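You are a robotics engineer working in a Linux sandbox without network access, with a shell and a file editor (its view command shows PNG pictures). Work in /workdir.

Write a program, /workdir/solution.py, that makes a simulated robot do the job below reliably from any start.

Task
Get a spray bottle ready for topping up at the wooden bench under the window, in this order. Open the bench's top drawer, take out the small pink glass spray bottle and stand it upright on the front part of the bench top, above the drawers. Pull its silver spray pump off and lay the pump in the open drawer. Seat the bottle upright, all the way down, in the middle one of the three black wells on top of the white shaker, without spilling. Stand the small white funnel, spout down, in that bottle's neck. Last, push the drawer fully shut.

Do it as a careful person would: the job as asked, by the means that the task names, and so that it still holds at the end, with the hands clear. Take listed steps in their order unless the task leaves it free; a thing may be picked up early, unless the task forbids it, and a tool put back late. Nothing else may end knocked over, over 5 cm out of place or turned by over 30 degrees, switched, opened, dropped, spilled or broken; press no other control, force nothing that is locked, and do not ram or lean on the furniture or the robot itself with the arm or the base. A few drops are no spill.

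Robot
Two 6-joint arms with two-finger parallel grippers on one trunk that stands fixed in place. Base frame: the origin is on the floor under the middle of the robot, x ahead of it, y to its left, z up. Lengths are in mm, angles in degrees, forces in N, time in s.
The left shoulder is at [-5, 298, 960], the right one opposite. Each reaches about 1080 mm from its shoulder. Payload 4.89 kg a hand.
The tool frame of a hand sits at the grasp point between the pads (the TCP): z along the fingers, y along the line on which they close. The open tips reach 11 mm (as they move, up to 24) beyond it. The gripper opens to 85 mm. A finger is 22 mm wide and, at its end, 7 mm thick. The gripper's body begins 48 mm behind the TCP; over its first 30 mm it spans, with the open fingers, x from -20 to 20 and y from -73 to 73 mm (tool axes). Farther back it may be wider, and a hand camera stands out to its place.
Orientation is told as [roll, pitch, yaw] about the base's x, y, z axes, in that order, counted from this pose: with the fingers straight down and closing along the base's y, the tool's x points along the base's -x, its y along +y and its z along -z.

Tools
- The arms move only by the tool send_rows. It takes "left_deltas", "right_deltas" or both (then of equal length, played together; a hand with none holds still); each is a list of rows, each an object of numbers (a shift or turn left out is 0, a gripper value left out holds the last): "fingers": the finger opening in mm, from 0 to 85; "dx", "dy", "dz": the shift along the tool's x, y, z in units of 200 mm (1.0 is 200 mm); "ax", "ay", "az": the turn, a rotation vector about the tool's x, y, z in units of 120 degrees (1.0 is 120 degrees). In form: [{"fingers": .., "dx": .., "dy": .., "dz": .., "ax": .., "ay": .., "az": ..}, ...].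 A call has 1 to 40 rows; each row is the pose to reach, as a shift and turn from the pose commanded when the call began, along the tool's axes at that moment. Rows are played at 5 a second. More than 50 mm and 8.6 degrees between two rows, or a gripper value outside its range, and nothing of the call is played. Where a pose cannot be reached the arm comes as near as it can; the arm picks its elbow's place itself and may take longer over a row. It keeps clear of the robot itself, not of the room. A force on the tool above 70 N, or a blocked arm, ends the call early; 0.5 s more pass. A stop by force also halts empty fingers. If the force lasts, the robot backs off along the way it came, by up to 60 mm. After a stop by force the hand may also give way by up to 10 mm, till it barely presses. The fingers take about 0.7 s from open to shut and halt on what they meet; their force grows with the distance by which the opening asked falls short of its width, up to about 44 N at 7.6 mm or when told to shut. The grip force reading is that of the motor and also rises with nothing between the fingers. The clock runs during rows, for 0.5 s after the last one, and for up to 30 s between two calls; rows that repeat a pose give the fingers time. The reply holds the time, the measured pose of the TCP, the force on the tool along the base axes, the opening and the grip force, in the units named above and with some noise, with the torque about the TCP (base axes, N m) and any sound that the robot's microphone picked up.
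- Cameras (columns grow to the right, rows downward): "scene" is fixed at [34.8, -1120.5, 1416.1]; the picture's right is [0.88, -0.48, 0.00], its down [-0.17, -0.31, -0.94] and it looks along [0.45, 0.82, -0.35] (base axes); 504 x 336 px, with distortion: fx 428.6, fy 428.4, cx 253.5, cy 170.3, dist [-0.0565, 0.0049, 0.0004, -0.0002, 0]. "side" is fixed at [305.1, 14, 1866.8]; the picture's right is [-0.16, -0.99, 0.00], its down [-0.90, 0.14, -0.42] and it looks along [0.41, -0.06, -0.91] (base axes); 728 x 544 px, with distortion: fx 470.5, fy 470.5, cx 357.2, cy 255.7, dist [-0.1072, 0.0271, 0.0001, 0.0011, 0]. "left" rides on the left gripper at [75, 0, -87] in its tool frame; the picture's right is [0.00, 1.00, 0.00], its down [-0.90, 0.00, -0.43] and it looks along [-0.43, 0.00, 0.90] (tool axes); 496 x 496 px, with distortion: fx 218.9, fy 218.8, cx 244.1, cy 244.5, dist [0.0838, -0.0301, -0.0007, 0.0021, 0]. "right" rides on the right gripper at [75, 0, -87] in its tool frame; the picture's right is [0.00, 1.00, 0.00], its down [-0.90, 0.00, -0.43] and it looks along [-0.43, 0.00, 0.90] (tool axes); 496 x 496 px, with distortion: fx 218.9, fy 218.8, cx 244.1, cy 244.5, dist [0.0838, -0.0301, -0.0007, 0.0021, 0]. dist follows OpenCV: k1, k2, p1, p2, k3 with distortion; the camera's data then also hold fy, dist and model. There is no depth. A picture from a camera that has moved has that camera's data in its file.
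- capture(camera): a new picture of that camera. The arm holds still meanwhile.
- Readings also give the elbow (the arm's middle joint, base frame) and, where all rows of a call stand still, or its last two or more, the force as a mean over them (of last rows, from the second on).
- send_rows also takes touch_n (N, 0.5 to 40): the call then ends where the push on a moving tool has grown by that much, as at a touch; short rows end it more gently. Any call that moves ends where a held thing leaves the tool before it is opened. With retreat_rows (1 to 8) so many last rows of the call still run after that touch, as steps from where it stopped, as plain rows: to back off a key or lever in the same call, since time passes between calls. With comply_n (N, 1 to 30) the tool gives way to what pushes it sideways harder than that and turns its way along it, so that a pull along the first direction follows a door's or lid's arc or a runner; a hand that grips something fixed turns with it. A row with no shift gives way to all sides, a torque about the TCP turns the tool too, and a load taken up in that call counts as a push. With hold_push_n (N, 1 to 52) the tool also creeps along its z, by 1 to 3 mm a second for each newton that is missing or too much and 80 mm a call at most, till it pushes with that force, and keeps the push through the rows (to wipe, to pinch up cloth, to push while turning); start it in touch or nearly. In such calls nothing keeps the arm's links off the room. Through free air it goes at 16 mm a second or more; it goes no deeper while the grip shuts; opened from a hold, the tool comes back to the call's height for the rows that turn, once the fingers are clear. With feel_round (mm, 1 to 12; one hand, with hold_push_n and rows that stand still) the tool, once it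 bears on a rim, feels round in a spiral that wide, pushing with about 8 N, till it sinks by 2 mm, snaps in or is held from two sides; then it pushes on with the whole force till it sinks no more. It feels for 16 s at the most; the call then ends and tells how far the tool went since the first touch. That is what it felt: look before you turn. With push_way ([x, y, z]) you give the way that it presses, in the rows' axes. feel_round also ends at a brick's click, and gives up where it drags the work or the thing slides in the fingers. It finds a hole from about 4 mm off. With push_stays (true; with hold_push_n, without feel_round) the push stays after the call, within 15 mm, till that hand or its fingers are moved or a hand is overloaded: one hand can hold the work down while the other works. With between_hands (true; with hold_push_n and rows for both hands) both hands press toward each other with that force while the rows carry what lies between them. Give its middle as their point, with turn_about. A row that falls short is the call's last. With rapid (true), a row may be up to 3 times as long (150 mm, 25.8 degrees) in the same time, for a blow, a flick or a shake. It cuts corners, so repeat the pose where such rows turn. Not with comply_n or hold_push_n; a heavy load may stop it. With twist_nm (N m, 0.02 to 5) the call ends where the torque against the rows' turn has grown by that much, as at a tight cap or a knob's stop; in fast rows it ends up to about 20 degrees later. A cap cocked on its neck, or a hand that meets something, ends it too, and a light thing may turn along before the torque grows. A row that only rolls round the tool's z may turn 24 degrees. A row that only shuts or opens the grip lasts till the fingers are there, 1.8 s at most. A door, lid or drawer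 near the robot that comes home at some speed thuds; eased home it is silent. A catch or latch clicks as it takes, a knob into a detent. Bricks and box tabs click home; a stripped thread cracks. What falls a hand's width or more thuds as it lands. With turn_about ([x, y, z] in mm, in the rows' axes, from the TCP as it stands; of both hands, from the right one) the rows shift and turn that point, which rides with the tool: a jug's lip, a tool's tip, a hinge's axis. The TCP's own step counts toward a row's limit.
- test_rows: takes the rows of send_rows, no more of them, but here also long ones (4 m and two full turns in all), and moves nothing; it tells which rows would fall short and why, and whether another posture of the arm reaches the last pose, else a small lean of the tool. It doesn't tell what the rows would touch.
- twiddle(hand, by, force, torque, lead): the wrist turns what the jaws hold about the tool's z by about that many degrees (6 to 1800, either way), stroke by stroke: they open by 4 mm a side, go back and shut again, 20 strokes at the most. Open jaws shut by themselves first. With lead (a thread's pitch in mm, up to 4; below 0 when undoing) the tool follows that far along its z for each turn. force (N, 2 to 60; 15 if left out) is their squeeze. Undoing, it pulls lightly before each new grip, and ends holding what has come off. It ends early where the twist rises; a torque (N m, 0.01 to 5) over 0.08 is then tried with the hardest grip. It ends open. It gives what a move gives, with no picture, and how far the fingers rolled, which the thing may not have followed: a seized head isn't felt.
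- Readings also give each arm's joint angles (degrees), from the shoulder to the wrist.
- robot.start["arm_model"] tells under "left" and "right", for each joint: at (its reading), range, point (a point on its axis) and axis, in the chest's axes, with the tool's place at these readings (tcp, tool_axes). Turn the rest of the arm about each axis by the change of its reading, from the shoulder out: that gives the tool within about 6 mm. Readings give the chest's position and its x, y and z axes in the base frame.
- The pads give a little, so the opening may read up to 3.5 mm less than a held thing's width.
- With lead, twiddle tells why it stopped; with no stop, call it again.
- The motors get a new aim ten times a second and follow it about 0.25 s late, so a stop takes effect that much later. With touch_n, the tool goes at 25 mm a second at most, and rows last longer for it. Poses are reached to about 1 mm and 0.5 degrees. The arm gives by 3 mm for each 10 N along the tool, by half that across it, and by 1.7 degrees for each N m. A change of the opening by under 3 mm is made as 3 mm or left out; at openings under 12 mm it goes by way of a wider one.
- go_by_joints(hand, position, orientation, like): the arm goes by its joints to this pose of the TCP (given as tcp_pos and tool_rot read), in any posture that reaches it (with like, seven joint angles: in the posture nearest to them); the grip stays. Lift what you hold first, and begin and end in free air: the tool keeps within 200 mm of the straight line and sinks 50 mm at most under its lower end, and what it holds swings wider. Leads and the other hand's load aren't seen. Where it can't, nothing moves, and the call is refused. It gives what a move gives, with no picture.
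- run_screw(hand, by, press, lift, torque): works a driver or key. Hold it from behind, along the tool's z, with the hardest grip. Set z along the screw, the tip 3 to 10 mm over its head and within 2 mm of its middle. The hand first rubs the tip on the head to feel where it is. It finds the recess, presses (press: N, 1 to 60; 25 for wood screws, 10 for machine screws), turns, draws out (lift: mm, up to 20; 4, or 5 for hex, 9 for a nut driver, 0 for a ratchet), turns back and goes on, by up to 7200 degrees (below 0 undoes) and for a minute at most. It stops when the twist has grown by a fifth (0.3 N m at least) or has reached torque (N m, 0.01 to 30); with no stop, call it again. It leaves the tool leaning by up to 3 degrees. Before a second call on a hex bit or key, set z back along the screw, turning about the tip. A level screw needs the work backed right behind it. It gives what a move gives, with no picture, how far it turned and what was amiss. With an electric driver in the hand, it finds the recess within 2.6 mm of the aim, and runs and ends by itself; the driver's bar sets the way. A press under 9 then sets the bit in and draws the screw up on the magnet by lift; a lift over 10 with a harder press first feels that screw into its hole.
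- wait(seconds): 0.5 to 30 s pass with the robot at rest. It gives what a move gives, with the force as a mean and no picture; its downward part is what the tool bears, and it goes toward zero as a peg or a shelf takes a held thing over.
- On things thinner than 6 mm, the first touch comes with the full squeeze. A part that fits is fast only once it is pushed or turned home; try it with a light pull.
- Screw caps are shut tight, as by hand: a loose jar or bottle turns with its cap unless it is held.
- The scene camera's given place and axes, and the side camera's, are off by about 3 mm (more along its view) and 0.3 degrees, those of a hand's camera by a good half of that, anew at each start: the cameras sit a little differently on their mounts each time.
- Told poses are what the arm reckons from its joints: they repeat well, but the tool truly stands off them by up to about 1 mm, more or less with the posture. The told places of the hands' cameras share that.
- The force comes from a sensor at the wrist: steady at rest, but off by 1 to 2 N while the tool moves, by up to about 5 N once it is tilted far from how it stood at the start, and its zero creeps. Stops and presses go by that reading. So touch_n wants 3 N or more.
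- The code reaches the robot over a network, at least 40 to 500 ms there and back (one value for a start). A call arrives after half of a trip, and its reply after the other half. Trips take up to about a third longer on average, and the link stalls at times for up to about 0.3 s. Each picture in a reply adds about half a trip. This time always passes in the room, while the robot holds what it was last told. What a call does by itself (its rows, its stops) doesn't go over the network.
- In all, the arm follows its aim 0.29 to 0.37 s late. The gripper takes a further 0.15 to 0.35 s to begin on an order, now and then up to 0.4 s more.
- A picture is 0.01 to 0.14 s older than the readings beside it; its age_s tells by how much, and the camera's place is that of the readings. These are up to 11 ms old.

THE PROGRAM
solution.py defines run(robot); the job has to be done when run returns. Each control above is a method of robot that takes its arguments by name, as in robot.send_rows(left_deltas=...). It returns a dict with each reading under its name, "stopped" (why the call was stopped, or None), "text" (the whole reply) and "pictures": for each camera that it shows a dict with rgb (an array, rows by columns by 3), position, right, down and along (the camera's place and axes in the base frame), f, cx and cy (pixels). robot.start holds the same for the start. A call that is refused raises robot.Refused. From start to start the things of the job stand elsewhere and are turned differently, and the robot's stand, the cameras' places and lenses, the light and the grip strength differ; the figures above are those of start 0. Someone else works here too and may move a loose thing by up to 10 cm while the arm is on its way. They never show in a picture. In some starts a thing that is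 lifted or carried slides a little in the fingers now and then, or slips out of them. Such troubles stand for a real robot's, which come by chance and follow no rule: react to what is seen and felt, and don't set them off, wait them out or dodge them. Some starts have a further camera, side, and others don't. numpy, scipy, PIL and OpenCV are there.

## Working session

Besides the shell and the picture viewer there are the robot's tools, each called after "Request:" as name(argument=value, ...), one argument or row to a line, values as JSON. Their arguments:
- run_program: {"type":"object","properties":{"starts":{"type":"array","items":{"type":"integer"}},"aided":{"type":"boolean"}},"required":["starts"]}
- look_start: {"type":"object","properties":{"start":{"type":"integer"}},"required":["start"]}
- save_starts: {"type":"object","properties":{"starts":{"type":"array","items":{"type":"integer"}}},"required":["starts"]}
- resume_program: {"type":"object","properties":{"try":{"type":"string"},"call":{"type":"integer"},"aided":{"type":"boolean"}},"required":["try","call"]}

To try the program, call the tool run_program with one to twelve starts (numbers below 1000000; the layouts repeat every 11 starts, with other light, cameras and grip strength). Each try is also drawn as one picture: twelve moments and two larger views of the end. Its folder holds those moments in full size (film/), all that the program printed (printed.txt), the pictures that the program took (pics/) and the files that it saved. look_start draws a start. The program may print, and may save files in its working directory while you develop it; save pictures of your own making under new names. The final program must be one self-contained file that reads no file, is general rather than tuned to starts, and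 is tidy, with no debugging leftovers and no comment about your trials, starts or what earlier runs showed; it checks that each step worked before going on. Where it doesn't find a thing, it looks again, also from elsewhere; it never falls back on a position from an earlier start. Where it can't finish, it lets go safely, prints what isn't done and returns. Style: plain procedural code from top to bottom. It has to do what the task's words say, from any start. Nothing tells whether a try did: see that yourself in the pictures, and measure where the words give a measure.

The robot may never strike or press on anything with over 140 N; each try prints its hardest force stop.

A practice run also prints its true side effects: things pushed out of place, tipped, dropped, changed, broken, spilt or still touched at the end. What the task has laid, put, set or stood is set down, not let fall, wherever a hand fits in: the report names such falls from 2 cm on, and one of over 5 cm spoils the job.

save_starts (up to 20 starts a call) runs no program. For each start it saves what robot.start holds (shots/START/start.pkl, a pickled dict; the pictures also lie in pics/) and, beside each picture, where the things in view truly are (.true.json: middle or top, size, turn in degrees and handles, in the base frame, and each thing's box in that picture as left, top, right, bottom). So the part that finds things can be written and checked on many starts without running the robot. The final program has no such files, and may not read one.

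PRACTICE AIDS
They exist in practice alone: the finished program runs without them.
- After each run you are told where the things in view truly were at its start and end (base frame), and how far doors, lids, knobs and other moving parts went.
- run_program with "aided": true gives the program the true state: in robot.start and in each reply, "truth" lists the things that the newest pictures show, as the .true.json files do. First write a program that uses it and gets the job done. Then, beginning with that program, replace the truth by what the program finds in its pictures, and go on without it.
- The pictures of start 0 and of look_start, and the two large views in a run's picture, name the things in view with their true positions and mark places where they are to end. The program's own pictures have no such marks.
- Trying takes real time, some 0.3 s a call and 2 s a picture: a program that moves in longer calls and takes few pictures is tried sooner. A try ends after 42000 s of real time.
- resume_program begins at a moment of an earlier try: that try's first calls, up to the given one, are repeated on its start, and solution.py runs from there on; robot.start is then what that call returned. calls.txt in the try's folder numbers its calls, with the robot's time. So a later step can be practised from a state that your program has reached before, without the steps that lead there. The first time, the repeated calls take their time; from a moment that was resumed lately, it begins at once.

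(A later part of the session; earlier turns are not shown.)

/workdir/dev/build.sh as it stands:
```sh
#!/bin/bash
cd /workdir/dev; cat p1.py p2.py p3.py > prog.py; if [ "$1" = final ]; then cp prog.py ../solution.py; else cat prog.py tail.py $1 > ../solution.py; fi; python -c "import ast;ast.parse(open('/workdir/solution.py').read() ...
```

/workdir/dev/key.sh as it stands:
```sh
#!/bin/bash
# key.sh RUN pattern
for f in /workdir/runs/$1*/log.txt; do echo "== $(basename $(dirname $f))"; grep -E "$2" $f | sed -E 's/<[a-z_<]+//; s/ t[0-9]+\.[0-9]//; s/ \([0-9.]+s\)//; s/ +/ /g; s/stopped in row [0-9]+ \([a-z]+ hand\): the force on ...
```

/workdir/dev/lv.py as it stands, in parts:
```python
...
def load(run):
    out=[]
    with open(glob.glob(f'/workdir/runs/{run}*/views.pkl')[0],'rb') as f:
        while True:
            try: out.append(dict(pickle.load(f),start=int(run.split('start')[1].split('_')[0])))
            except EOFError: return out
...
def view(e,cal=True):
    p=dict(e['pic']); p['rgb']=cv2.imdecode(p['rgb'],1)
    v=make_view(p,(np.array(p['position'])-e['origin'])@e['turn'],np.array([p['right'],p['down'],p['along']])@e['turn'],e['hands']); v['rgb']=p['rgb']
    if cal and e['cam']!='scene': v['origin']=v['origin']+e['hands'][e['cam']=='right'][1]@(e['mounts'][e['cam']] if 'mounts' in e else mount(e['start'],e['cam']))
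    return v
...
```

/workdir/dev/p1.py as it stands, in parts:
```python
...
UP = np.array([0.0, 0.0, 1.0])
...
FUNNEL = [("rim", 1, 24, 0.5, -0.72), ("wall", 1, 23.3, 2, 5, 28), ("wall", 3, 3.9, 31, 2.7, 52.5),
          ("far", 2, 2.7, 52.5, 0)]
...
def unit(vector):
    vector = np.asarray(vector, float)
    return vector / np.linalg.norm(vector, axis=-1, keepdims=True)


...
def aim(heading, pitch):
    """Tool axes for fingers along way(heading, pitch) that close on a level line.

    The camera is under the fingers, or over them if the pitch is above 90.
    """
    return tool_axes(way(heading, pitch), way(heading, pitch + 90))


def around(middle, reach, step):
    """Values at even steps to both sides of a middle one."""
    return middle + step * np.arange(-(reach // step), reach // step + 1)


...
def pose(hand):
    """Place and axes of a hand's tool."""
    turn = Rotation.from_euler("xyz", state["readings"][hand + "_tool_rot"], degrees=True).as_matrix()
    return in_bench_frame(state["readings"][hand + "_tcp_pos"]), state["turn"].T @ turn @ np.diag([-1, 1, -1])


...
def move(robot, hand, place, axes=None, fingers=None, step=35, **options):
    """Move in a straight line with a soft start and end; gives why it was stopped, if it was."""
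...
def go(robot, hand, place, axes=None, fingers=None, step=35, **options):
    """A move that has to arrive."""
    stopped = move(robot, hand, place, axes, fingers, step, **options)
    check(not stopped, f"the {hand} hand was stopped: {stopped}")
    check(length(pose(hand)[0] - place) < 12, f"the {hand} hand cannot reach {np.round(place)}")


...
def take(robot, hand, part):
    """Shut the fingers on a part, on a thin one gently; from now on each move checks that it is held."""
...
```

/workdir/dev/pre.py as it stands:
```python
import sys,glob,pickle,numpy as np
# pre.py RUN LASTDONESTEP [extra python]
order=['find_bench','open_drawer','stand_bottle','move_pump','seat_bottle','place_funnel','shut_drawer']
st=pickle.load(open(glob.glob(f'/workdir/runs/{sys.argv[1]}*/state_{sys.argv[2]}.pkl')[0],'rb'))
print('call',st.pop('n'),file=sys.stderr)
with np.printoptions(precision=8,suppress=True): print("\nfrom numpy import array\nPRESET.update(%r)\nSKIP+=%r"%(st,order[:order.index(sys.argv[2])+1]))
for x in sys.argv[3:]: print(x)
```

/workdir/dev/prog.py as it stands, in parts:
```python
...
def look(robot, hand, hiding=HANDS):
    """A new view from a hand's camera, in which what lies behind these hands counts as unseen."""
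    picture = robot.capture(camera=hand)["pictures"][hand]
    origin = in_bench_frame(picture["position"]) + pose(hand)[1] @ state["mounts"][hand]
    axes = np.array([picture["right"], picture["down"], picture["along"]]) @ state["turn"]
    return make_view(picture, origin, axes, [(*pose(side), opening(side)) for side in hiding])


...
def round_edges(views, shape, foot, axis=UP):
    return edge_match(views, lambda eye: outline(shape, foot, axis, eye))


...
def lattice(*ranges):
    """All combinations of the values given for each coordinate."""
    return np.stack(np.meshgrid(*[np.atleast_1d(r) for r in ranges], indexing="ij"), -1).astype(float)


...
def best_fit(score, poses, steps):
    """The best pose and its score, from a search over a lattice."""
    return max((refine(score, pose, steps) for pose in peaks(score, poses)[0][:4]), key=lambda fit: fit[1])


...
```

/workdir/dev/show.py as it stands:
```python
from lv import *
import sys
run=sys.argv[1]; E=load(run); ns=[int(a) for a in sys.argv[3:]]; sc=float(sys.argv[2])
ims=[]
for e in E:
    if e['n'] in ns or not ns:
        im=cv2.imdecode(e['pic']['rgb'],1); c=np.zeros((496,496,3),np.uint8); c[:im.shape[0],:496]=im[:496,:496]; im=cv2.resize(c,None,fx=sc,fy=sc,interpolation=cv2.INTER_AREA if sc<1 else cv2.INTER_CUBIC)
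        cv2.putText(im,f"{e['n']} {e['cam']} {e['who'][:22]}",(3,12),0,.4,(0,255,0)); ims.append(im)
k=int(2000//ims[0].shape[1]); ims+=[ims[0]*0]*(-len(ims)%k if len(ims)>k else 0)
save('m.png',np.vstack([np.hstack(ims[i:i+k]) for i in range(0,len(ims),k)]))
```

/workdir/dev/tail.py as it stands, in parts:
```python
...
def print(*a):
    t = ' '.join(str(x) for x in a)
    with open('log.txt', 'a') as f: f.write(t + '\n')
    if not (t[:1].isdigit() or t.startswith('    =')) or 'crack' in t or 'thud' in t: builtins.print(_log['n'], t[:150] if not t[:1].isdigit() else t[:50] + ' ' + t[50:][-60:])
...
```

Request:
run_program(
  starts=[11,12,13,14],
  aided=true,
)

```text
start 11: the program ran to its end; ended at 486 s after 187 calls; force stops 0; side effects: none; picture: runs/021_start11/film.png
truly, at the start (base frame, mm): top closure drawer middle [843.0, -200.0, 756.0], slid to 0.0 (shut 0.0, open 354.0); bottling bench front top [710.0, -70.0, 900.0], turned -90.0 degrees; shaker middle well top [920.0, -110.0, 984.0], turned -90.0 degrees; funnel middle [723.0, 230.0, 926.0], turned -170.0 degrees; spray flacon middle [690.0, -320.0, 937.0], turned -180.0 degrees; spray pump middle [759.0, -372.0, 919.0], turned -90.0 degrees
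truly, at the end (base frame, mm): top closure drawer middle [843.0, -200.0, 756.0], slid to 0.0 (shut 0.0, open 354.0); spray flacon middle [920.0, -110.0, 1021.0], turned -169.0 degrees; bottling bench front top [710.0, -70.0, 900.0], turned -90.0 degrees; shaker middle well top [920.0, -109.0, 984.0], turned -90.0 degrees; funnel middle [918.0, -107.0, 1061.0], turned 130.0 degrees; spray flacon middle [690.0, 350.0, 937.0], turned -180.0 degrees; laser engraver door middle [769.0, -591.0, 1039.0], turned to 0.0 degrees (shut 0.0, open 110.0); spray pump middle [669.0, 487.0, 919.0], turned -90.0 degrees
truly, parts that move: top closure drawer slides from 0 (shut) to 354 (open) mm: 0 at the start, 0 to 338.2 on the way, 0 at the end; laser engraver door turns from 0 (shut) to 110 (open) degrees: 0 at the start, 0 to 0 on the way, 0 at the end; shaker speed dial turns from 0 (shut) to 180 (open) degrees: 0 at the start, 0 to 0 on the way, 0 at the end; shaker tray slides from 0 (shut) to 12 (open) mm: 0 at the start, -1 to 0.1 on the way, -1 at the end; middle closure drawer slides from 0 (shut) to 354 (open) mm: 0 at the start, 0 to 0 on the way, 0 at the end; piston filler dose dial turns from 0 (shut) to 180 (open) degrees: 90 at the start, 90 to 90 on the way, 90 at the end; piston filler lever turns from 0 (shut) to 65 (open) degrees: -0 at the start, -0 to -0 on the way, -0 at the end; air rinser valve plate slides from 0 (shut) to 5 (open) mm: -0 at the start, -0 to -0 on the way, -0 at the end
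187 The bottle is ready for topping up.

start 12: the program ran to its end; ended at 608 s after 199 calls; force stops 0; side effects: none; picture: runs/021_start12/film.png
truly, at the start (base frame, mm): top closure drawer middle [893.0, -250.0, 756.0], slid to 0.0 (shut 0.0, open 354.0); bottling bench front top [760.0, -120.0, 900.0], turned -90.0 degrees; shaker middle well top [970.0, -160.0, 984.0], turned -90.0 degrees; funnel middle [775.0, 22.0, 926.0], turned 28.0 degrees
truly, at the end (base frame, mm): top closure drawer middle [893.0, -250.0, 756.0], slid to 0.0 (shut 0.0, open 354.0); spray flacon middle [970.0, -163.0, 1021.0], turned -170.0 degrees; bottling bench front top [760.0, -120.0, 900.0], turned -90.0 degrees; shaker middle well top [970.0, -160.0, 984.0], turned -90.0 degrees; funnel middle [974.0, -163.0, 1062.0], turned -5.0 degrees; spray flacon middle [740.0, 300.0, 937.0], turned -180.0 degrees; spray pump middle [719.0, 437.0, 919.0], turned -90.0 degrees
truly, parts that move: top closure drawer slides from 0 (shut) to 354 (open) mm: 0 at the start, 0 to 335.6 on the way, 0 at the end; shaker speed dial turns from 0 (shut) to 180 (open) degrees: 0 at the start, 0 to 0 on the way, 0 at the end; shaker tray slides from 0 (shut) to 12 (open) mm: 0 at the start, -0.1 to 0 on the way, -0.1 at the end; middle closure drawer slides from 0 (shut) to 354 (open) mm: 0 at the start, 0 to 0 on the way, 0 at the end; laser engraver door turns from 0 (shut) to 110 (open) degrees: 0 at the start, 0 to 0 on the way, 0 at the end; piston filler dose dial turns from 0 (shut) to 180 (open) degrees: 90 at the start, 90 to 90 on the way, 90 at the end; piston filler lever turns from 0 (shut) to 65 (open) degrees: -0 at the start, -0 to -0 on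 the way, -0 at the end; air rinser valve plate slides from 0 (shut) to 5 (open) mm: -0 at the start, -0 to -0 on the way, -0 at the end
183 While trying to shut the drawer: the left hand cannot reach [-53.  34. 838.].
199 The bottle is ready for topping up.

start 13: the program ran to its end; ended at 722 s after 260 calls; force stops 0; side effects: spilled 13 ml or g; something was spilt; picture: runs/021_start13/film.png
truly, at the start (base frame, mm): top closure drawer middle [843.0, -200.0, 756.0], slid to 0.0 (shut 0.0, open 354.0); bottling bench front top [710.0, -70.0, 900.0], turned -90.0 degrees; shaker middle well top [920.0, -110.0, 984.0], turned -90.0 degrees; funnel middle [711.0, 92.0, 926.0], turned 52.0 degrees; spray flacon middle [690.0, -320.0, 937.0], turned 180.0 degrees; spray pump middle [759.0, -373.0, 919.0], turned -90.0 degrees; laser engraver door middle [769.0, -591.0, 1039.0], turned to 0.0 degrees (shut 0.0, open 110.0); spray flacon middle [690.0, 350.0, 937.0], turned 180.0 degrees; shaker speed dial middle [800.0, -185.0, 938.0], turned to 0.0 degrees (shut 0.0, open 180.0)
truly, at the end (base frame, mm): top closure drawer middle [843.0, -200.0, 756.0], slid to 0.0 (shut 0.0, open 354.0); spray flacon middle [922.0, -110.0, 1021.0], turned 77.0 degrees; bottling bench front top [710.0, -70.0, 900.0], turned -90.0 degrees; shaker middle well top [920.0, -110.0, 984.0], turned -90.0 degrees; funnel middle [926.0, -112.0, 1062.0], turned -25.0 degrees; spray flacon middle [690.0, 350.0, 937.0], turned 180.0 degrees; laser engraver door middle [769.0, -591.0, 1039.0], turned to 0.0 degrees (shut 0.0, open 110.0); spray pump middle [669.0, 487.0, 919.0], turned -90.0 degrees
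truly, parts that move: top closure drawer slides from 0 (shut) to 354 (open) mm: 0 at the start, 0 to 336.5 on the way, 0 at the end; laser engraver door turns from 0 (shut) to 110 (open) degrees: 0 at the start, 0 to 0 on the way, 0 at the end; shaker speed dial turns from 0 (shut) to 180 (open) degrees: 0 at the start, 0 to 0 on the way, 0 at the end; shaker tray slides from 0 (shut) to 12 (open) mm: 0 at the start, 0 to 0 on the way, -0 at the end; middle closure drawer slides from 0 (shut) to 354 (open) mm: 0 at the start, 0 to 0 on the way, 0 at the end; piston filler dose dial turns from 0 (shut) to 180 (open) degrees: 90 at the start, 90 to 90 on the way, 90 at the end; piston filler lever turns from 0 (shut) to 65 (open) degrees: -0 at the start, -0 to -0 on the way, -0 at the end; air rinser valve plate slides from 0 (shut) to 5 (open) mm: -0 at the start, -0 to -0 on the way, -0 at the end
98 While trying to seat the bottle in the shaker: the bottle is not in the right hand.
112 While trying to seat the bottle in the shaker: the bottle is no longer where it was seen.
244 While trying to shut the drawer: the left hand cannot reach [-52.  33. 836.].
260 The bottle is ready for topping up.

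start 14: the program ran to its end; ended at 509 s after 187 calls; force stops 0; side effects: none; picture: runs/021_start14/film.png
truly, at the start (base frame, mm): top closure drawer middle [843.0, -200.0, 756.0], slid to 0.0 (shut 0.0, open 354.0); bottling bench front top [710.0, -70.0, 900.0], turned -90.0 degrees; shaker middle well top [920.0, -110.0, 984.0], turned -90.0 degrees; funnel middle [672.0, 139.0, 926.0], turned 144.0 degrees; spray flacon middle [690.0, -320.0, 937.0], turned -180.0 degrees
truly, at the end (base frame, mm): top closure drawer middle [843.0, -200.0, 756.0], slid to 0.0 (shut 0.0, open 354.0); spray flacon middle [920.0, -107.0, 1021.0], turned -170.0 degrees; bottling bench front top [710.0, -70.0, 900.0], turned -90.0 degrees; shaker middle well top [920.0, -109.0, 984.0], turned -90.0 degrees; funnel middle [920.0, -112.0, 1062.0], turned -89.0 degrees; spray flacon middle [690.0, 350.0, 937.0], turned -180.0 degrees; laser engraver door middle [769.0, -591.0, 1039.0], turned to 0.0 degrees (shut 0.0, open 110.0)
truly, parts that move: top closure drawer slides from 0 (shut) to 354 (open) mm: 0 at the start, 0 to 334.9 on the way, 0 at the end; laser engraver door turns from 0 (shut) to 110 (open) degrees: 0 at the start, 0 to 0 on the way, 0 at the end; shaker speed dial turns from 0 (shut) to 180 (open) degrees: 0 at the start, 0 to 0 on the way, 0 at the end; shaker tray slides from 0 (shut) to 12 (open) mm: 0 at the start, -1.3 to 0 on the way, -1.3 at the end; middle closure drawer slides from 0 (shut) to 354 (open) mm: 0 at the start, 0 to 0 on the way, 0 at the end; piston filler dose dial turns from 0 (shut) to 180 (open) degrees: 90 at the start, 90 to 90 on the way, 90 at the end; piston filler lever turns from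 0 (shut) to 65 (open) degrees: -0 at the start, -0 to -0 on the way, -0 at the end; air rinser valve plate slides from 0 (shut) to 5 (open) mm: -0 at the start, -0 to -0 on the way, -0 at the end
187 The bottle is ready for topping up.
```

```bash
cd /workdir/dev; ./key.sh 021_start13 "seat_bottle|While" 200 | head -75
```

```text
== 021_start13
84 find_well r [ 130. 60.2 1199.7] F[ 0.9 -1.3 0.3] w85.3/0.0
85 find_well PIC right flacon [ 49.8 60.9 937. ] y-169.0 t0 | well [288.9 92.7 984. ] | funnel [ 80.1 294.9 926. ] y52.0 t0
 = best_fit find_well [ 287.5 90. 1020. -0.8] score 0.75
86 find_well r [ 217.4 90. 1150.4] F[ 1.4 -1.6 0.3] w85.3/0.0
87 find_well PIC right flacon [ 49.8 60.9 937. ] y-169.0 t0 | well [288.9 92.7 984. ] | funnel [ 80.1 294.9 926. ] y52.0 t0
 = refine find_well [ 288. 92.8 1020. -0.4] score 0.72
88 find_well r [ 89.8 92.4 1150.1] F[ 1.5 -0.8 0.4] w85.3/0.1
89 hover r [ 35.7 60. 1032.7] F[ 1.1 -0.5 0.8] w64.5/0.0
90 hover PIC right flacon [ 49.8 60.9 937. ] y-169.0 t0 | funnel [ 80.1 294.9 926. ] y52.0 t0
91 take_from_side r [ -44.6 44. 1040.2] F[ 2.4 -2.1 1. ] w70.5/0.2
92 take_from_side r [-12.1 49.3 982.2] F[ 2.4 -3.6 1.6] w70.5/0.1
93 take_from_side PIC right flacon [ 49.8 60.9 937. ] y-169.0 t0 | funnel [ 80.1 294.9 926. ] y52.0 t0
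 = best_fit standing [ 48.1 60.6 900. ] score 0.35
94 take_from_side r [ 40.4 59. 958.2] F[ 2.2 -3.7 1.8] w70.5/0.1
95 take r [ 40.5 58.9 958.2] F[ 2.5 -3.9 2.1] w39.7/20.8
96 watch_well l [ 203. 230.5 1197.5] F[-0.1 4.4 1.4] w20.5/0.1 other F[ 2.4 -3.2 1.7] w39.7/20.7
97 watch_well l [ 263.6 190.4 1166.8] F[-0.8 4.2 1.5] w20.5/0.1 other F[ 2.3 -3.5 2.1] w39.7/20.9
98 rise r [ 40.3 58.8 1066.4] F[ 2.4 -3.4 0.9] w0.0/15.5 other F[-0.4 4.7 1.7] w20.5/0.1 >> ['stopped in row 7 (right hand): the held thing left the tool; the commanded pose is now the measured one']
While trying to seat the bottle in the shaker: the bottle is not in the right hand.
105 well_views r [ 242.5 61.5 1148.7] F[ 0.7 -1.7 0.5] w70.5/0.0
106 well_views PIC right flacon [ 29.9 117.9 919. ] y-168.0 t92 | well [288.9 92.7 984. ] | funnel [ 80.1 294.9 926. ] y52.0 t0
107 well_views r [ 236.3 111.6 1149. ] F[ 2.1 -2.5 0.6] w70.5/0.1
108 well_views PIC right flacon [ 29.9 117.9 919. ] y-168.0 t92 | well [288.9 92.7 984. ] | funnel [ 80.1 294.9 926. ] y52.0 t0
 = best_fit standing [299.2 94. 975.5] score 0.09
111 hover r [ 35.5 60.7 1034.1] F[ 0.7 -0.9 0.1] w64.5/0.2
112 hover PIC right flacon [ 29.9 117.9 919. ] y-168.0 t92 | funnel [ 80.1 294.9 926. ] y52.0 t0
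While trying to seat the bottle in the shaker: the bottle is no longer where it was seen.
115 well_views r [ 243.4 60.6 1150.8] F[ 1.1 -1.6 0.7] w70.5/0.1
116 well_views PIC right flacon [ 29.9 117.9 919. ] y-168.0 t92 | well [288.9 92.7 984. ] | funnel [ 80.1 294.9 926. ] y52.0 t0
117 well_views r [ 235.9 111.7 1148.6] F[ 1.9 -2.7 0.9] w70.5/0.0
118 well_views PIC right flacon [ 29.9 117.9 919. ] y-168.0 t92 | well [288.9 92.7 984. ] | funnel [ 80.1 294.9 926. ] y52.0 t0
 = best_fit standing [292.8 94.8 972.9] score 0.09
 = lying find [-261.5 -186.7 737. ] axis [0.997, 0.074, -0.0] score 0.19
 = lying find [ 37.1 80.3 920. ] axis [-0.191, 0.982, -0.0] score 0.38
133 take_lying r [ 31.9 109.6 1100. ] F[1.1 0.2 0.1] w85.3/0.0
135 take_lying r [ 23.6 148.9 1011.1] F[ 1.1 -1. 0.7] w64.5/0.2
136 take_lying PIC right flacon [ 29.9 117.9 919. ] y-168.0 t92 | funnel [ 80.1 294.9 926. ] y52.0 t0
 = lying take_lying [ 36. 80.9 920. ] axis [-0.191, 0.982, -0.0] score 0.44
137 take_lying r [ 22.4 150.7 1011.1] F[ 1.5 -1.3 0.6] w64.5/0.1
138 take_lying PIC right flacon [ 29.9 117.9 919. ] y-168.0 t92 | funnel [ 80.1 294.9 926. ] y52.0 t0
 = lying take_lying [ 36.2 80.7 920. ] axis [-0.191, 0.982, -0.0] score 0.43
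139 take_lying r [ 22.5 149.5 1011.9] F[ 1.1 -1.1 0.2] w64.5/0.0
140 take_lying r [ 29.2 113.3 927.3] F[ 1.5 -0.8 0.7] w64.5/0.0
144 stand_at_front r [ 41.7 59.3 963.4] F[ 2.6 -3.3 0.9] w36.7/20.7
149 hover r [ 34.4 59.9 1032.8] F[ 0.7 -0.5 0. ] w64.5/0.0
150 hover PIC right flacon [ 49.8 60.9 937. ] y77.0 t0 | funnel [ 80.1 294.9 926. ] y52.0 t0
151 take_from_side r [ -44.6 43.5 1039.8] F[ 1.8 -2. 0.7] w70.5/0.1
152 take_from_side r [-13.9 49.1 982.5] F[ 2.3 -3.6 2.2] w70.5/0.0
153 take_from_side PIC right flacon [ 49.8 60.9 937. ] y77.0 t0 | funnel [ 80.1 294.9 926. ] y52.0 t0
 = best_fit standing [ 47.2 60.6 900. ] score 0.34
154 take_from_side r [ 41.2 58.5 957.7] F[ 2.1 -3.8 1.8] w70.5/0.0
155 take r [ 41.2 58.5 957.7] F[ 2.3 -3.8 1.7] w36.7/21.0
156 watch_well l [ 204. 230.9 1197. ] F[-0.5 4.3 1.6] w20.0/0.0 other F[ 2.1 -3.7 1.7] w36.7/21.1
157 watch_well l [ 263.1 191.4 1167.3] F[-0.9 4.1 1.4] w20.0/0.0 other F[ 1.8 -3.6 1.8] w36.7/20.3
158 rise r [ 41.4 58.5 1099.9] F[ 2.4 -3.7 0.4] w36.7/20.5 other F[-0.7 3.8 1.5] w20.0/0.2
159 seat_bottle r [ 279.7 90.3 1099.2] F[ 2.3 -3.5 0.7] w36.7/20.8 other F[-0.7 4.2 1.5] w20.0/0.2
160 seat_bottle PIC left flacon [ 288.9 91.7 1079. ] y77.0 t0 | funnel [ 80.1 294.9 926. ] y52.0 t0
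161 seat_bottle PIC right flacon [ 288.9 91.7 1079. ] y77.0 t0 | funnel [ 80.1 294.9 926. ] y52.0 t0
 = held seat_bottle [ 288.2 91.9 1040.8] axis [-0.039, -0.002, 0.999] score 0.35
162 lower r [ 279.3 90.5 1044.6] F[ 3. -3.5 2.5] w36.7/21.0 other F[-0.5 3.9 1.6] w20.0/0.0 >> ["TOUCH
163 release r [ 279.3 90.4 1044.6] F[ 2.7 -3.8 1.8] w64.5/0.2 other F[-0.7 3.6 1.6] w20.0/0.0
164 seat_bottle r [ 225.8 81.2 1079.2] F[ 3.1 -3.5 0.9] w64.5/0.1 other F[-0.4 3.8 1.7] w20.0/0.1
165 stop_watching l [ 202.7 231.9 1197.2] F[0. 3.5 2.1] w20.0/0.1 other F[ 3.2 -3.5 0.7] w64.5/0.0
166 park l [ 79.6 231.3 1197. ] F[0.2 3.6 2.4] w20.0/0.0 other F[ 2.8 -3.8 1.1] w64.5/0.0
167 park l [-230.3 483.4 1199.6] F[ 0.5 -0.6 0.8] w85.3/0.0 other F[ 2.7 -3.8 1.3] w64.5/0.0
168 well_views r [ 242.8 61.1 1148.8] F[ 0.8 -1.9 0.3] w70.5/0.1
169 well_views PIC right flacon [ 289.9 92.7 1021. ] y77.0 t0 | well [288.9 92.7 984. ] | funnel [ 80.1 294.9 926. ] y52.0 t0
170 well_views r [ 236.3 111.8 1148.6] F[ 2.7 -3. 0.6] w70.5/0.0
171 well_views PIC right flacon [ 289.9 92.7 1021. ] y77.0 t0 | well [288.9 92.7 984. ] | funnel [ 80.1 294.9 926. ] y52.0 t0
 = best_fit standing [289.8 92.1 984. ] score 0.41
While trying to shut the drawer: the left hand cannot reach [-52. 33. 836.].
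```

```bash
cd /workdir/dev; ./key.sh 021_start12 "shut_drawer|slide_drawer|take_handle|leave_handle|While|recover" 200 | tail -32; grep -h GAP ../runs/021*/log.txt | cut -c1-200
```

```text
 = best_fit see_handle [-356. 2. 798. 0.] score 0.76
173 see_handle l [-295.3 150.3 1119.4] F[0.4 0.6 1. ] w85.2/0.0
174 see_handle l [-428.9 44.9 891.6] F[ 0.2 -1.4 -0.6] w25.6/0.0
175 see_handle PIC left handle [-358.1 3.5 798. ] now 335.6 | flacon [ 289.3 87.6 1021. ] y-170.0 t0 | funnel [ 293.3 87.6 1062. ] y-5.0 t177
 = best_fit see_handle [-356.3 2. 798. 0. ] score 0.75
176 take_handle l [-385.8 30.2 832.9] F[ 0.3 -1.7 -0.3] w25.6/0.1
177 take_handle l [-361.1 18.2 803.8] F[ 0.4 -1.5 -0.1] w25.6/0.0
178 take l [-361.3 18.2 803.8] F[-0.6 -1.8 -0.5] w9.6/22.9
179 slide_drawer l [-44. 17. 803.6] F[-6.7 -3.1 -1.3] w9.6/23.2
180 slide_drawer l [-25.3 17. 803.7] F[-24.8 1.1 -0.6] w9.6/22.9
181 slide_drawer l [-23.4 16.5 801.6] F[-38.5 0.5 -0.1] w9.6/22.4
182 release l [-23.5 16.5 801.5] F[-0.2 -2. -0.3] w26.4/0.1
183 back_off l [-39.2 35.7 839.8] F[ 0.9 -1.6 -0.6] w26.4/0.1
While trying to shut the drawer: the left hand cannot reach [-53. 34. 838.].
184 recover l [-75.7 55.5 888.4] F[ 0.2 -1.4 -1.2] w26.4/0.0
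185 rise l [ -75.3 55.1 1079.4] F[ 0.1 -1.8 -0.9] w26.4/0.0
186 park l [-279.4 532.4 1201.1] F[ 0.4 -0.5 0.5] w85.2/0.0
187 see_handle l [-118.7 149.9 1120. ] F[0.5 0.5 0.9] w85.2/0.1
188 see_handle l [-90.6 45.1 892. ] F[ 0.2 -1.9 -0.8] w26.0/0.0
189 see_handle PIC left handle [-22.1 2. 798. ] now -0.0 | flacon [ 289.3 87.6 1021. ] y-170.0 t0 | funnel [ 293.3 87.6 1062. ] y-5.0 t177
 = best_fit see_handle [-21.5 0.2 798. 0. ] score 0.67
190 take_handle l [-50.9 31.2 832.4] F[ 0.4 -1.7 -0.6] w26.0/0.0
191 take_handle l [-26.7 16.8 804.1] F[-0.2 -1.8 -1.2] w26.0/0.2
192 take l [-26.3 16.9 804.5] F[ 1.8 -1.6 0.8] w9.6/22.4
193 slide_drawer l [-26.2 16.9 804.5] F[-1.5 -3.5 0.6] w9.6/23.3 >> ["TOUCH
194 release l [-25.1 19. 804.4] F[ 0.2 -1.2 -0.6] w26.4/0.0
195 back_off l [-55. 36.2 840.7] F[ 0.5 -1.6 -0.9] w26.4/0.2
196 see_handle l [-94.7 45.1 890.9] F[ 0.6 -1.6 -1.2] w26.4/0.1
197 see_handle PIC left handle [-22.1 2. 798. ] now 0.0 | flacon [ 289.3 87.6 1021. ] y-170.0 t0 | funnel [ 293.3 87.6 1062. ] y-5.0 t177
 = best_fit see_handle [-21.5 0.2 798. 0. ] score 0.69
198 rise l [ -94.8 44.6 1080.7] F[ 0.8 -1.5 -0.6] w26.4/0.0
199 park l [-278.7 532.5 1200.2] F[-0.1 -0.8 0.1] w84.8/0.0
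59 pull_pump<move_pump l t116.3 [ 50.2  68.5 983.5] F[ 0.3 -0.2 -0.2] w40.0/0.1 other F[ 4.2 -1.6  2.3] w37.6/43.0 GAP 13
60 take<pull_pump<move_pump l t118.2 [ 50.1  68.5 983.6] F[-0.5 -0.4 -0.3] w23.2/43.8 other F[ 5.  -2.1  2.3] w37.3/42.4 GAP 19
58 pull_pump<move_pump l t139.3 [ 51.1  67.9 983.4] F[ 1.6 -0.7  2.5] w40.4/0.0 other F[ 0.9 -1.9  0.2] w37.6/23.1 GAP 14
59 take<pull_pump<move_pump l t141.7 [ 50.9  68.  983.6] F[ 0.6 -0.5  2.6] w23.6/22.7 other F[ 2.1 -3.2  0.3] w37.6/23.1 GAP 20
59 pull_pump<move_pump l t115.3 [ 50.7  69.6 983.6] F[1.4 3.9 3.6] w40.0/0.0 other F[ 1.5 -2.7  1.4] w37.3/21.2 GAP 14
60 take<pull_pump<move_pump l t117.0 [ 50.4  68.7 983.7] F[1.7 3.9 3.7] w23.2/21.4 other F[ 1.5 -2.8  1.3] w37.3/20.8 GAP 18
59 pull_pump<move_pump l t120.7 [ 51.   69.  983.4] F[-2.5  0.1 -0.9] w40.3/0.1 other F[0.8 0.6 2.4] w37.6/41.9 GAP 14
60 take<pull_pump<move_pump l t122.7 [ 50.9  69.  983.4] F[-3.   0.8 -0.9] w23.6/42.0 other F[1.  0.4 2.1] w37.6/42.1 GAP 20
```

```bash
cd /workdir/dev; python pre.py 021_start13 move_pump > preset.py; cat >> preset.py <<'E'
def seat_bottle(robot):
    foot=np.array([49.8,60.9,900.]); axes=aim(10,24)
    go(robot,"right",foot+HEIGHT*UP-10*axes[:,2],axes,step=10); take(robot,"right","bottle")
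    try:
        for k in range(8):
            move(robot,"right",pose("right")[0]+15*UP,step=10); look(robot,"right")
    except Trouble as t: print(t); look(robot,"right")
STOP.append('seat_bottle'); HEIGHT=30
E
./build.sh preset.py
```

```text
call 83
```

Request:
resume_program(
  try="021_start13",
  call=93,
  aided=true,
)

```text
start 13: the program ran to its end; ended at 235 s after 8 calls; force stops 0; side effects: filled is still touched; picture: runs/022_start13/film.png
truly, at the start (base frame, mm): top closure drawer middle [843.0, -200.0, 756.0], slid to 0.0 (shut 0.0, open 354.0); bottling bench front top [710.0, -70.0, 900.0], turned -90.0 degrees; shaker middle well top [920.0, -110.0, 984.0], turned -90.0 degrees; funnel middle [711.0, 92.0, 926.0], turned 52.0 degrees; spray flacon middle [690.0, -320.0, 937.0], turned 180.0 degrees; spray pump middle [759.0, -373.0, 919.0], turned -90.0 degrees; laser engraver door middle [769.0, -591.0, 1039.0], turned to 0.0 degrees (shut 0.0, open 110.0); spray flacon middle [690.0, 350.0, 937.0], turned 180.0 degrees; shaker speed dial middle [800.0, -185.0, 938.0], turned to 0.0 degrees (shut 0.0, open 180.0)
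truly, at the end (base frame, mm): top closure drawer middle [507.0, -200.0, 756.0], slid to 336.5 (shut 0.0, open 354.0); spray flacon middle [678.0, -142.0, 938.0], turned -171.0 degrees; bottling bench front top [710.0, -70.0, 900.0], turned -90.0 degrees; top closure drawer inside top [490.0, -200.0, 717.0], turned -90.0 degrees; shaker middle well top [920.0, -110.0, 984.0], turned -90.0 degrees; funnel middle [711.0, 92.0, 926.0], turned 52.0 degrees; shaker speed dial middle [800.0, -185.0, 938.0], turned to 0.0 degrees (shut 0.0, open 180.0); spray flacon middle [690.0, -320.0, 937.0], turned 180.0 degrees; spray pump middle [759.0, -373.0, 919.0], turned -90.0 degrees; shaker tray middle [920.0, -110.0, 997.0], slid to 0.0 (shut 0.0, open 12.0); shaker middle [920.0, -110.0, 935.0], turned -90.0 degrees; spare cap middle [503.0, -140.0, 731.0], turned 180.0 degrees; spare cap middle [504.0, -199.0, 731.0], turned 180.0 degrees; spare cap middle [503.0, -80.0, 731.0], turned 180.0 degrees; spare cap middle [505.0, -21.0, 731.0], turned 180.0 degrees; spare cap middle [434.0, -200.0, 731.0], turned 180.0 degrees
truly, parts that move: top closure drawer slides from 0 (shut) to 354 (open) mm: 0 at the start, 0 to 336.5 on the way, 336.5 at the end; laser engraver door turns from 0 (shut) to 110 (open) degrees: 0 at the start, 0 to 0 on the way, 0 at the end; shaker speed dial turns from 0 (shut) to 180 (open) degrees: 0 at the start, 0 to 0 on the way, 0 at the end; shaker tray slides from 0 (shut) to 12 (open) mm: 0 at the start, 0 to 0 on the way, 0 at the end; middle closure drawer slides from 0 (shut) to 354 (open) mm: 0 at the start, 0 to 0 on the way, 0 at the end; piston filler dose dial turns from 0 (shut) to 180 (open) degrees: 90 at the start, 90 to 90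 on the way, 90 at the end; piston filler lever turns from 0 (shut) to 65 (open) degrees: -0 at the start, -0 to -0 on the way, -0 at the end
7 the bottle is not in the right hand
8 The bottle is ready for topping up.
```

```bash
cd /workdir/dev; ./key.sh 022 "." 150
```

```text
== 022_start13
1 seat_bottle r [ 41.1 59.1 934.4] F[ 2.3 -3.4 1.5] w70.5/0.0
2 take r [ 41.1 59.1 934.4] F[ 2.3 -3.8 1.7] w39.7/21.1
3 seat_bottle r [ 40.8 59.3 948.7] F[ 2.3 -3.5 0.2] w39.7/21.1
4 seat_bottle PIC right flacon [ 49.8 60.9 952. ] y-169.0 t0 | funnel [ 80.1 294.9 926. ] y52.0 t0
5 seat_bottle r [ 40.7 59.5 964.4] F[ 2.5 -3.9 0.4] w39.7/20.8
6 seat_bottle PIC right flacon [ 49.8 60.9 967. ] y-169.0 t0 | funnel [ 80.1 294.9 926. ] y52.0 t0
7 seat_bottle r [ 41.2 59.7 980.2] F[ 3.6 -3.1 3.3] w15.9/20.5 >> ['stopped in row 3 (right hand): the held thing left the tool; the commanded pose is
the bottle is not in the right hand
8 seat_bottle PIC right flacon [ 46.8 60.9 938. ] y-171.0 t2 | funnel [ 80.1 294.9 926. ] y52.0 t0
The bottle is ready for topping up.
```

```bash
cd /workdir/dev; for s in 11 12 13 14; do ./key.sh 021_start$s "= (held|lying|pump_spot|refine camera|best_fit (standing<(funnel_in|bottle_seated|find)|set_camera))|see_spout.*PIC right|insert_funnel r|funnel_in_neck.*PIC" 150 | sed -E 's/flacon \[[^]]*\] y[-0-9.]+ t[0-9]+ \| //; s/well \[[^]]*\] \| //; s/ other.*//' ; done | head -150
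```

```text
== 021_start11
 = best_fit set_camera [ 2.2 1.2 -2. ] score 0.80
 = best_fit set_camera [-1.7 2.1 -1.4] score 0.80
 = best_fit standing [-122.5 -16.8 717. ] score 0.47
 = pump_spot move_pump [-162.2 -60. 743. ] 60
 = lying find [-197.6 -120.9 752.1] axis [0.472, 0.826, -0.309] score 0.60
 = held seat_bottle [ 286.7 86.4 1041.4] axis [-0.018, -0.012, 1.0] score 0.33
 = best_fit standing [289.1 86. 984.2] score 0.39
 = best_fit standing [101.9 431.5 900. ] score 0.62
 = held hand_over [ 83.6 158.5 997.8] axis [0.013, 0.994, 0.107] score 0.71
 = refine camera_error [ 0.6 -0.2] score 0.51
 = refine camera_error [-0.9 -1.6] score 0.67
152 see_spout PIC right funnel [ 289.9 91. 1104. ] y132.0 t174
 = held see_spout [ 290.7 85.7 1130.5] axis [0.062, 0.075, -0.995] score 0.57
155 see_spout PIC right funnel [ 285.9 89.1 1089. ] y133.0 t178
 = held see_spout [ 288.6 87.3 1116.4] axis [0.02, -0.048, -0.999] score 0.53
159 see_spout PIC right funnel [ 285.9 90.1 1076. ] y133.0 t178
 = held see_spout [ 288.3 88.9 1103.2] axis [0.035, -0.029, -0.999] score 0.46
162 see_spout PIC right funnel [ 287.9 91. 1062. ] y132.0 t175
 = held see_spout [ 287.6 88.6 1089.3] axis [0.06, -0.038, -0.997] score 0.34
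169 well_views PIC right funnel [ 287.9 91. 1061. ] y130.0 t175
171 well_views PIC right funnel [ 287.9 91. 1061. ] y130.0 t175
 = best_fit standing [ 285.2 87.9 1089.5] score 0.37
== 021_start12
 = best_fit set_camera [-0.4 0.4 2.1] score 0.83
 = best_fit set_camera [-1.4 1.3 -1.1] score 0.82
 = best_fit standing [-126.6 -16.8 717. ] score 0.47
 = pump_spot move_pump [-172. -48. 743.] 70
 = lying find [-197. -115.5 752.1] axis [0.333, 0.891, -0.309] score 0.64
 = held seat_bottle [ 289.9 87.4 1042.1] axis [-0.06, -0.011, 0.998] score 0.35
 = best_fit standing [289.5 86.4 983.8] score 0.41
 = best_fit standing [ 89.6 268.4 900. ] score 0.50
 = held hand_over [ 85.6 158.9 996.6] axis [0.002, 0.993, 0.119] score 0.74
 = refine camera_error [-0.6 -0.9] score 0.58
 = refine camera_error [ 1.2 -1.1] score 0.66
151 see_spout PIC right funnel [ 296.3 87.6 1104. ] y-4.0 t176
 = held see_spout [ 290.9 86.6 1130.3] axis [0.047, 0.021, -0.999] score 0.63
154 see_spout PIC right funnel [ 293.3 87.6 1090. ] y-4.0 t179
 = held see_spout [ 289.1 86.4 1116.8] axis [0.015, -0.004, -1.0] score 0.62
158 see_spout PIC right funnel [ 293.3 87.6 1076. ] y-4.0 t178
 = held see_spout [ 288.7 86.4 1103.1] axis [0.029, -0.014, -0.999] score 0.46
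161 see_spout PIC right funnel [ 293.3 87.6 1062. ] y-4.0 t178
 = held see_spout [ 288.2 86. 1088.4] axis [0.031, -0.013, -0.999] score 0.40
168 well_views PIC right funnel [ 293.3 87.6 1062. ] y-5.0 t177
170 well_views PIC right funnel [ 293.3 87.6 1062. ] y-5.0 t177
 = best_fit standing [ 285.9 86.8 1088.9] score 0.46
== 021_start13
 = best_fit set_camera [ 0.2 -0.9 -0.6] score 0.80
 = best_fit set_camera [ 1.9 2. -4.8] score 0.80
 = best_fit standing [-163. -15.4 717. ] score 0.48
 = pump_spot move_pump [-201.5 -56. 743. ] 60
 = lying find [-243.6 -114.4 752.1] axis [0.552, 0.774, -0.309] score 0.64
 = best_fit standing [299.2 94. 975.5] score 0.09
 = best_fit standing [292.8 94.8 972.9] score 0.09
 = best_fit standing [-278.9 -62. 717. ] score 0.12
 = lying find [-261.5 -186.7 737. ] axis [0.997, 0.074, -0.0] score 0.19
 = best_fit standing [ 22.9 125.1 900. ] score 0.12
 = lying find [ 37.1 80.3 920. ] axis [-0.191, 0.982, -0.0] score 0.38
 = lying take_lying [ 36. 80.9 920. ] axis [-0.191, 0.982, -0.0] score 0.44
 = lying take_lying [ 36.2 80.7 920. ] axis [-0.191, 0.982, -0.0] score 0.43
 = held seat_bottle [ 288.2 91.9 1040.8] axis [-0.039, -0.002, 0.999] score 0.35
 = best_fit standing [289.8 92.1 984. ] score 0.41
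 = best_fit standing [ 75.5 287.6 900. ] score 0.48
 = held hand_over [ 84.3 159.3 998.4] axis [0.009, 0.995, 0.097] score 0.73
 = refine camera_error [ 0.1 -0.3] score 0.57
 = refine camera_error [-1.5 -0.6] score 0.68
212 see_spout PIC right funnel [ 295.9 91.7 1103. ] y-27.0 t177
 = held see_spout [ 289.9 93.2 1129.5] axis [0.047, 0.003, -0.999] score 0.64
215 see_spout PIC right funnel [ 293.8 90.7 1090. ] y-27.0 t179
 = held see_spout [ 289.6 92.4 1116.4] axis [-0.002, 0.009, -1.0] score 0.65
219 see_spout PIC right funnel [ 294.8 89.7 1076. ] y-27.0 t178
 = held see_spout [ 289.9 91.2 1103. ] axis [0.017, -0.002, -1.0] score 0.47
222 see_spout PIC right funnel [ 295.8 90.7 1062. ] y-27.0 t176
 = held see_spout [ 289.6 90.8 1089.2] axis [0.038, 0.02, -0.999] score 0.38
229 well_views PIC right funnel [ 294.8 90.7 1062. ] y-25.0 t176
231 well_views PIC right funnel [ 294.8 90.7 1062. ] y-25.0 t176
 = best_fit standing [ 286.8 92.2 1089.5] score 0.43
== 021_start14
 = best_fit set_camera [ 1.8 0.3 -1.5] score 0.79
 = best_fit set_camera [-1. -1.7 1.8] score 0.79
 = best_fit standing [-131. -13.8 717. ] score 0.47
 = pump_spot move_pump [-167. 64. 743.] 60
 = lying find [-201.3 -0.6 752.1] axis [0.457, 0.834, -0.309] score 0.59
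 = held seat_bottle [ 288.2 92. 1042.9] axis [-0.014, 0.004, 1.0] score 0.32
 = best_fit standing [290. 91.4 983.6] score 0.35
 = best_fit standing [ 48.8 336.6 900. ] score 0.52
 = held hand_over [ 84. 160.6 996.8] axis [0.027, 0.99, 0.141] score 0.68
 = refine camera_error [1.3 0.7] score 0.64
 = refine camera_error [ 0.5 -1.3] score 0.69
152 see_spout PIC right funnel [ 293.1 88.1 1103. ] y-89.0 t176
 = held see_spout [ 292. 92. 1129.6] axis [0.051, 0.013, -0.999] score 0.61
155 see_spout PIC right funnel [ 290.1 87.1 1091. ] y-89.0 t178
 = held see_spout [ 289.1 91.9 1117.6] axis [0.026, -0.024, -0.999] score 0.60
159 see_spout PIC right funnel [ 290.1 88.1 1075. ] y-89.0 t178
 = held see_spout [ 288.7 93.6 1102.1] axis [0.047, -0.006, -0.999] score 0.45
162 see_spout PIC right funnel [ 290.1 88.1 1062. ] y-89.0 t176
 = held see_spout [ 287.8 93.3 1088.5] axis [0.057, -0.003, -0.998] score 0.35
169 well_views PIC right funnel [ 290.1 88.1 1062. ] y-89.0 t175
171 well_views PIC right funnel [ 290.1 88.1 1062. ] y-89.0 t175
 = best_fit standing [ 285.8 93.9 1089. ] score 0.28
```

```bash
cd /workdir/dev; cat > s2.py <<'E'
from lv import *
import pickle
def crisp(vs): return [dict(v,edges=0.2*v["edges"]+3.2*v["crisp edges"]) for v in vs]
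for s in (11,12,13,14):
    run=f'021_start{s}'; E=load(run); st=pickle.load(open(f'../runs/{run}/state_seat_bottle.pkl','rb')); foot=st['bottle']; neck=foot+74*UP
    for tag in ('bottle_seated','funnel_in_neck'):
        vs=[view(e) for e in E if e['who'].startswith('well_views<'+tag)][-2:]; out=f'{s} {tag:15s}'
        for name,shape,V in (('full',FUNNEL,crisp(vs)),('cone',FUNNEL[:2],crisp(vs)),('cone soft',FUNNEL[:2],vs)):
            def sc(p):
                ax=unit(np.c_[p[:,3:],-31+0*p[:,0]]); return round_edges(V,shape,neck+p[:,:3]-31*ax,ax)
            p,v=best_fit(sc,lattice(around(0,3,1.5),around(0,3,1.5),around(0,3,1.5),around(0,6,1.5),around(0,6,1.5)),(1,1,1,1,1))
            out+=f' | {name} {p.round(1)} {v:.2f}'
        print(out,flush=True)
E
python s2.py; python show.py 021_start14 1 166 169 171 162
```

```text
11 bottle_seated   | full [-0.8 -2.1 -7.   3.1 -2. ] 0.15 | cone [-4.8  4.5  1.   8.2  4.2] 0.22 | cone soft [-1.6  4.9 -2.2  5.6  6.8] 0.21
11 funnel_in_neck  | full [0.4 1.2 0.  3.2 0.5] 0.54 | cone [ 0.8  1.9 -0.1  3.4  0.9] 0.90 | cone soft [0.  1.9 0.  3.1 1. ] 0.70
12 bottle_seated   | full [-2.5  4.  -3.8  6.2  3.2] 0.14 | cone [-3.1  4.2 -1.   8.   3.2] 0.23 | cone soft [-2.8  5.9 -4.1  6.1  5.9] 0.22
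12 funnel_in_neck  | full [ 0.8  3.1 -2.   2.   3.2] 0.52 | cone [-0.1  0.6 -0.8  2.5  1.2] 0.97 | cone soft [-0.8  0.5 -1.2  1.6  1. ] 0.75
13 bottle_seated   | full [ 0.5  2.8 -7.   5.8  6.6] 0.18 | cone [-1.6  8.2 -3.9  5.9 10.9] 0.30 | cone soft [-2.4  6.8 -3.6  6.2  9.1] 0.26
13 funnel_in_neck  | full [ 1.6  3.  -1.8  2.   4.1] 0.57 | cone [ 0.8  0.5 -1.   1.8  2.1] 1.03 | cone soft [ 0.5  0.4 -1.4  1.5  1.8] 0.75
14 bottle_seated   | full [-2.4  2.  -5.5  5.4  6.6] 0.13 | cone [-3.5  1.9 -3.2  6.9  6.2] 0.19 | cone soft [-1.   1.4 -4.5  6.1  7. ] 0.23
14 funnel_in_neck  | full [ 2.4  3.6 -1.5  4.5  2.2] 0.43 | cone [ 0.1  2.8 -1.   3.8  1.8] 0.73 | cone soft [ 1.5  4.  -1.4  4.2  2.4] 0.70
```

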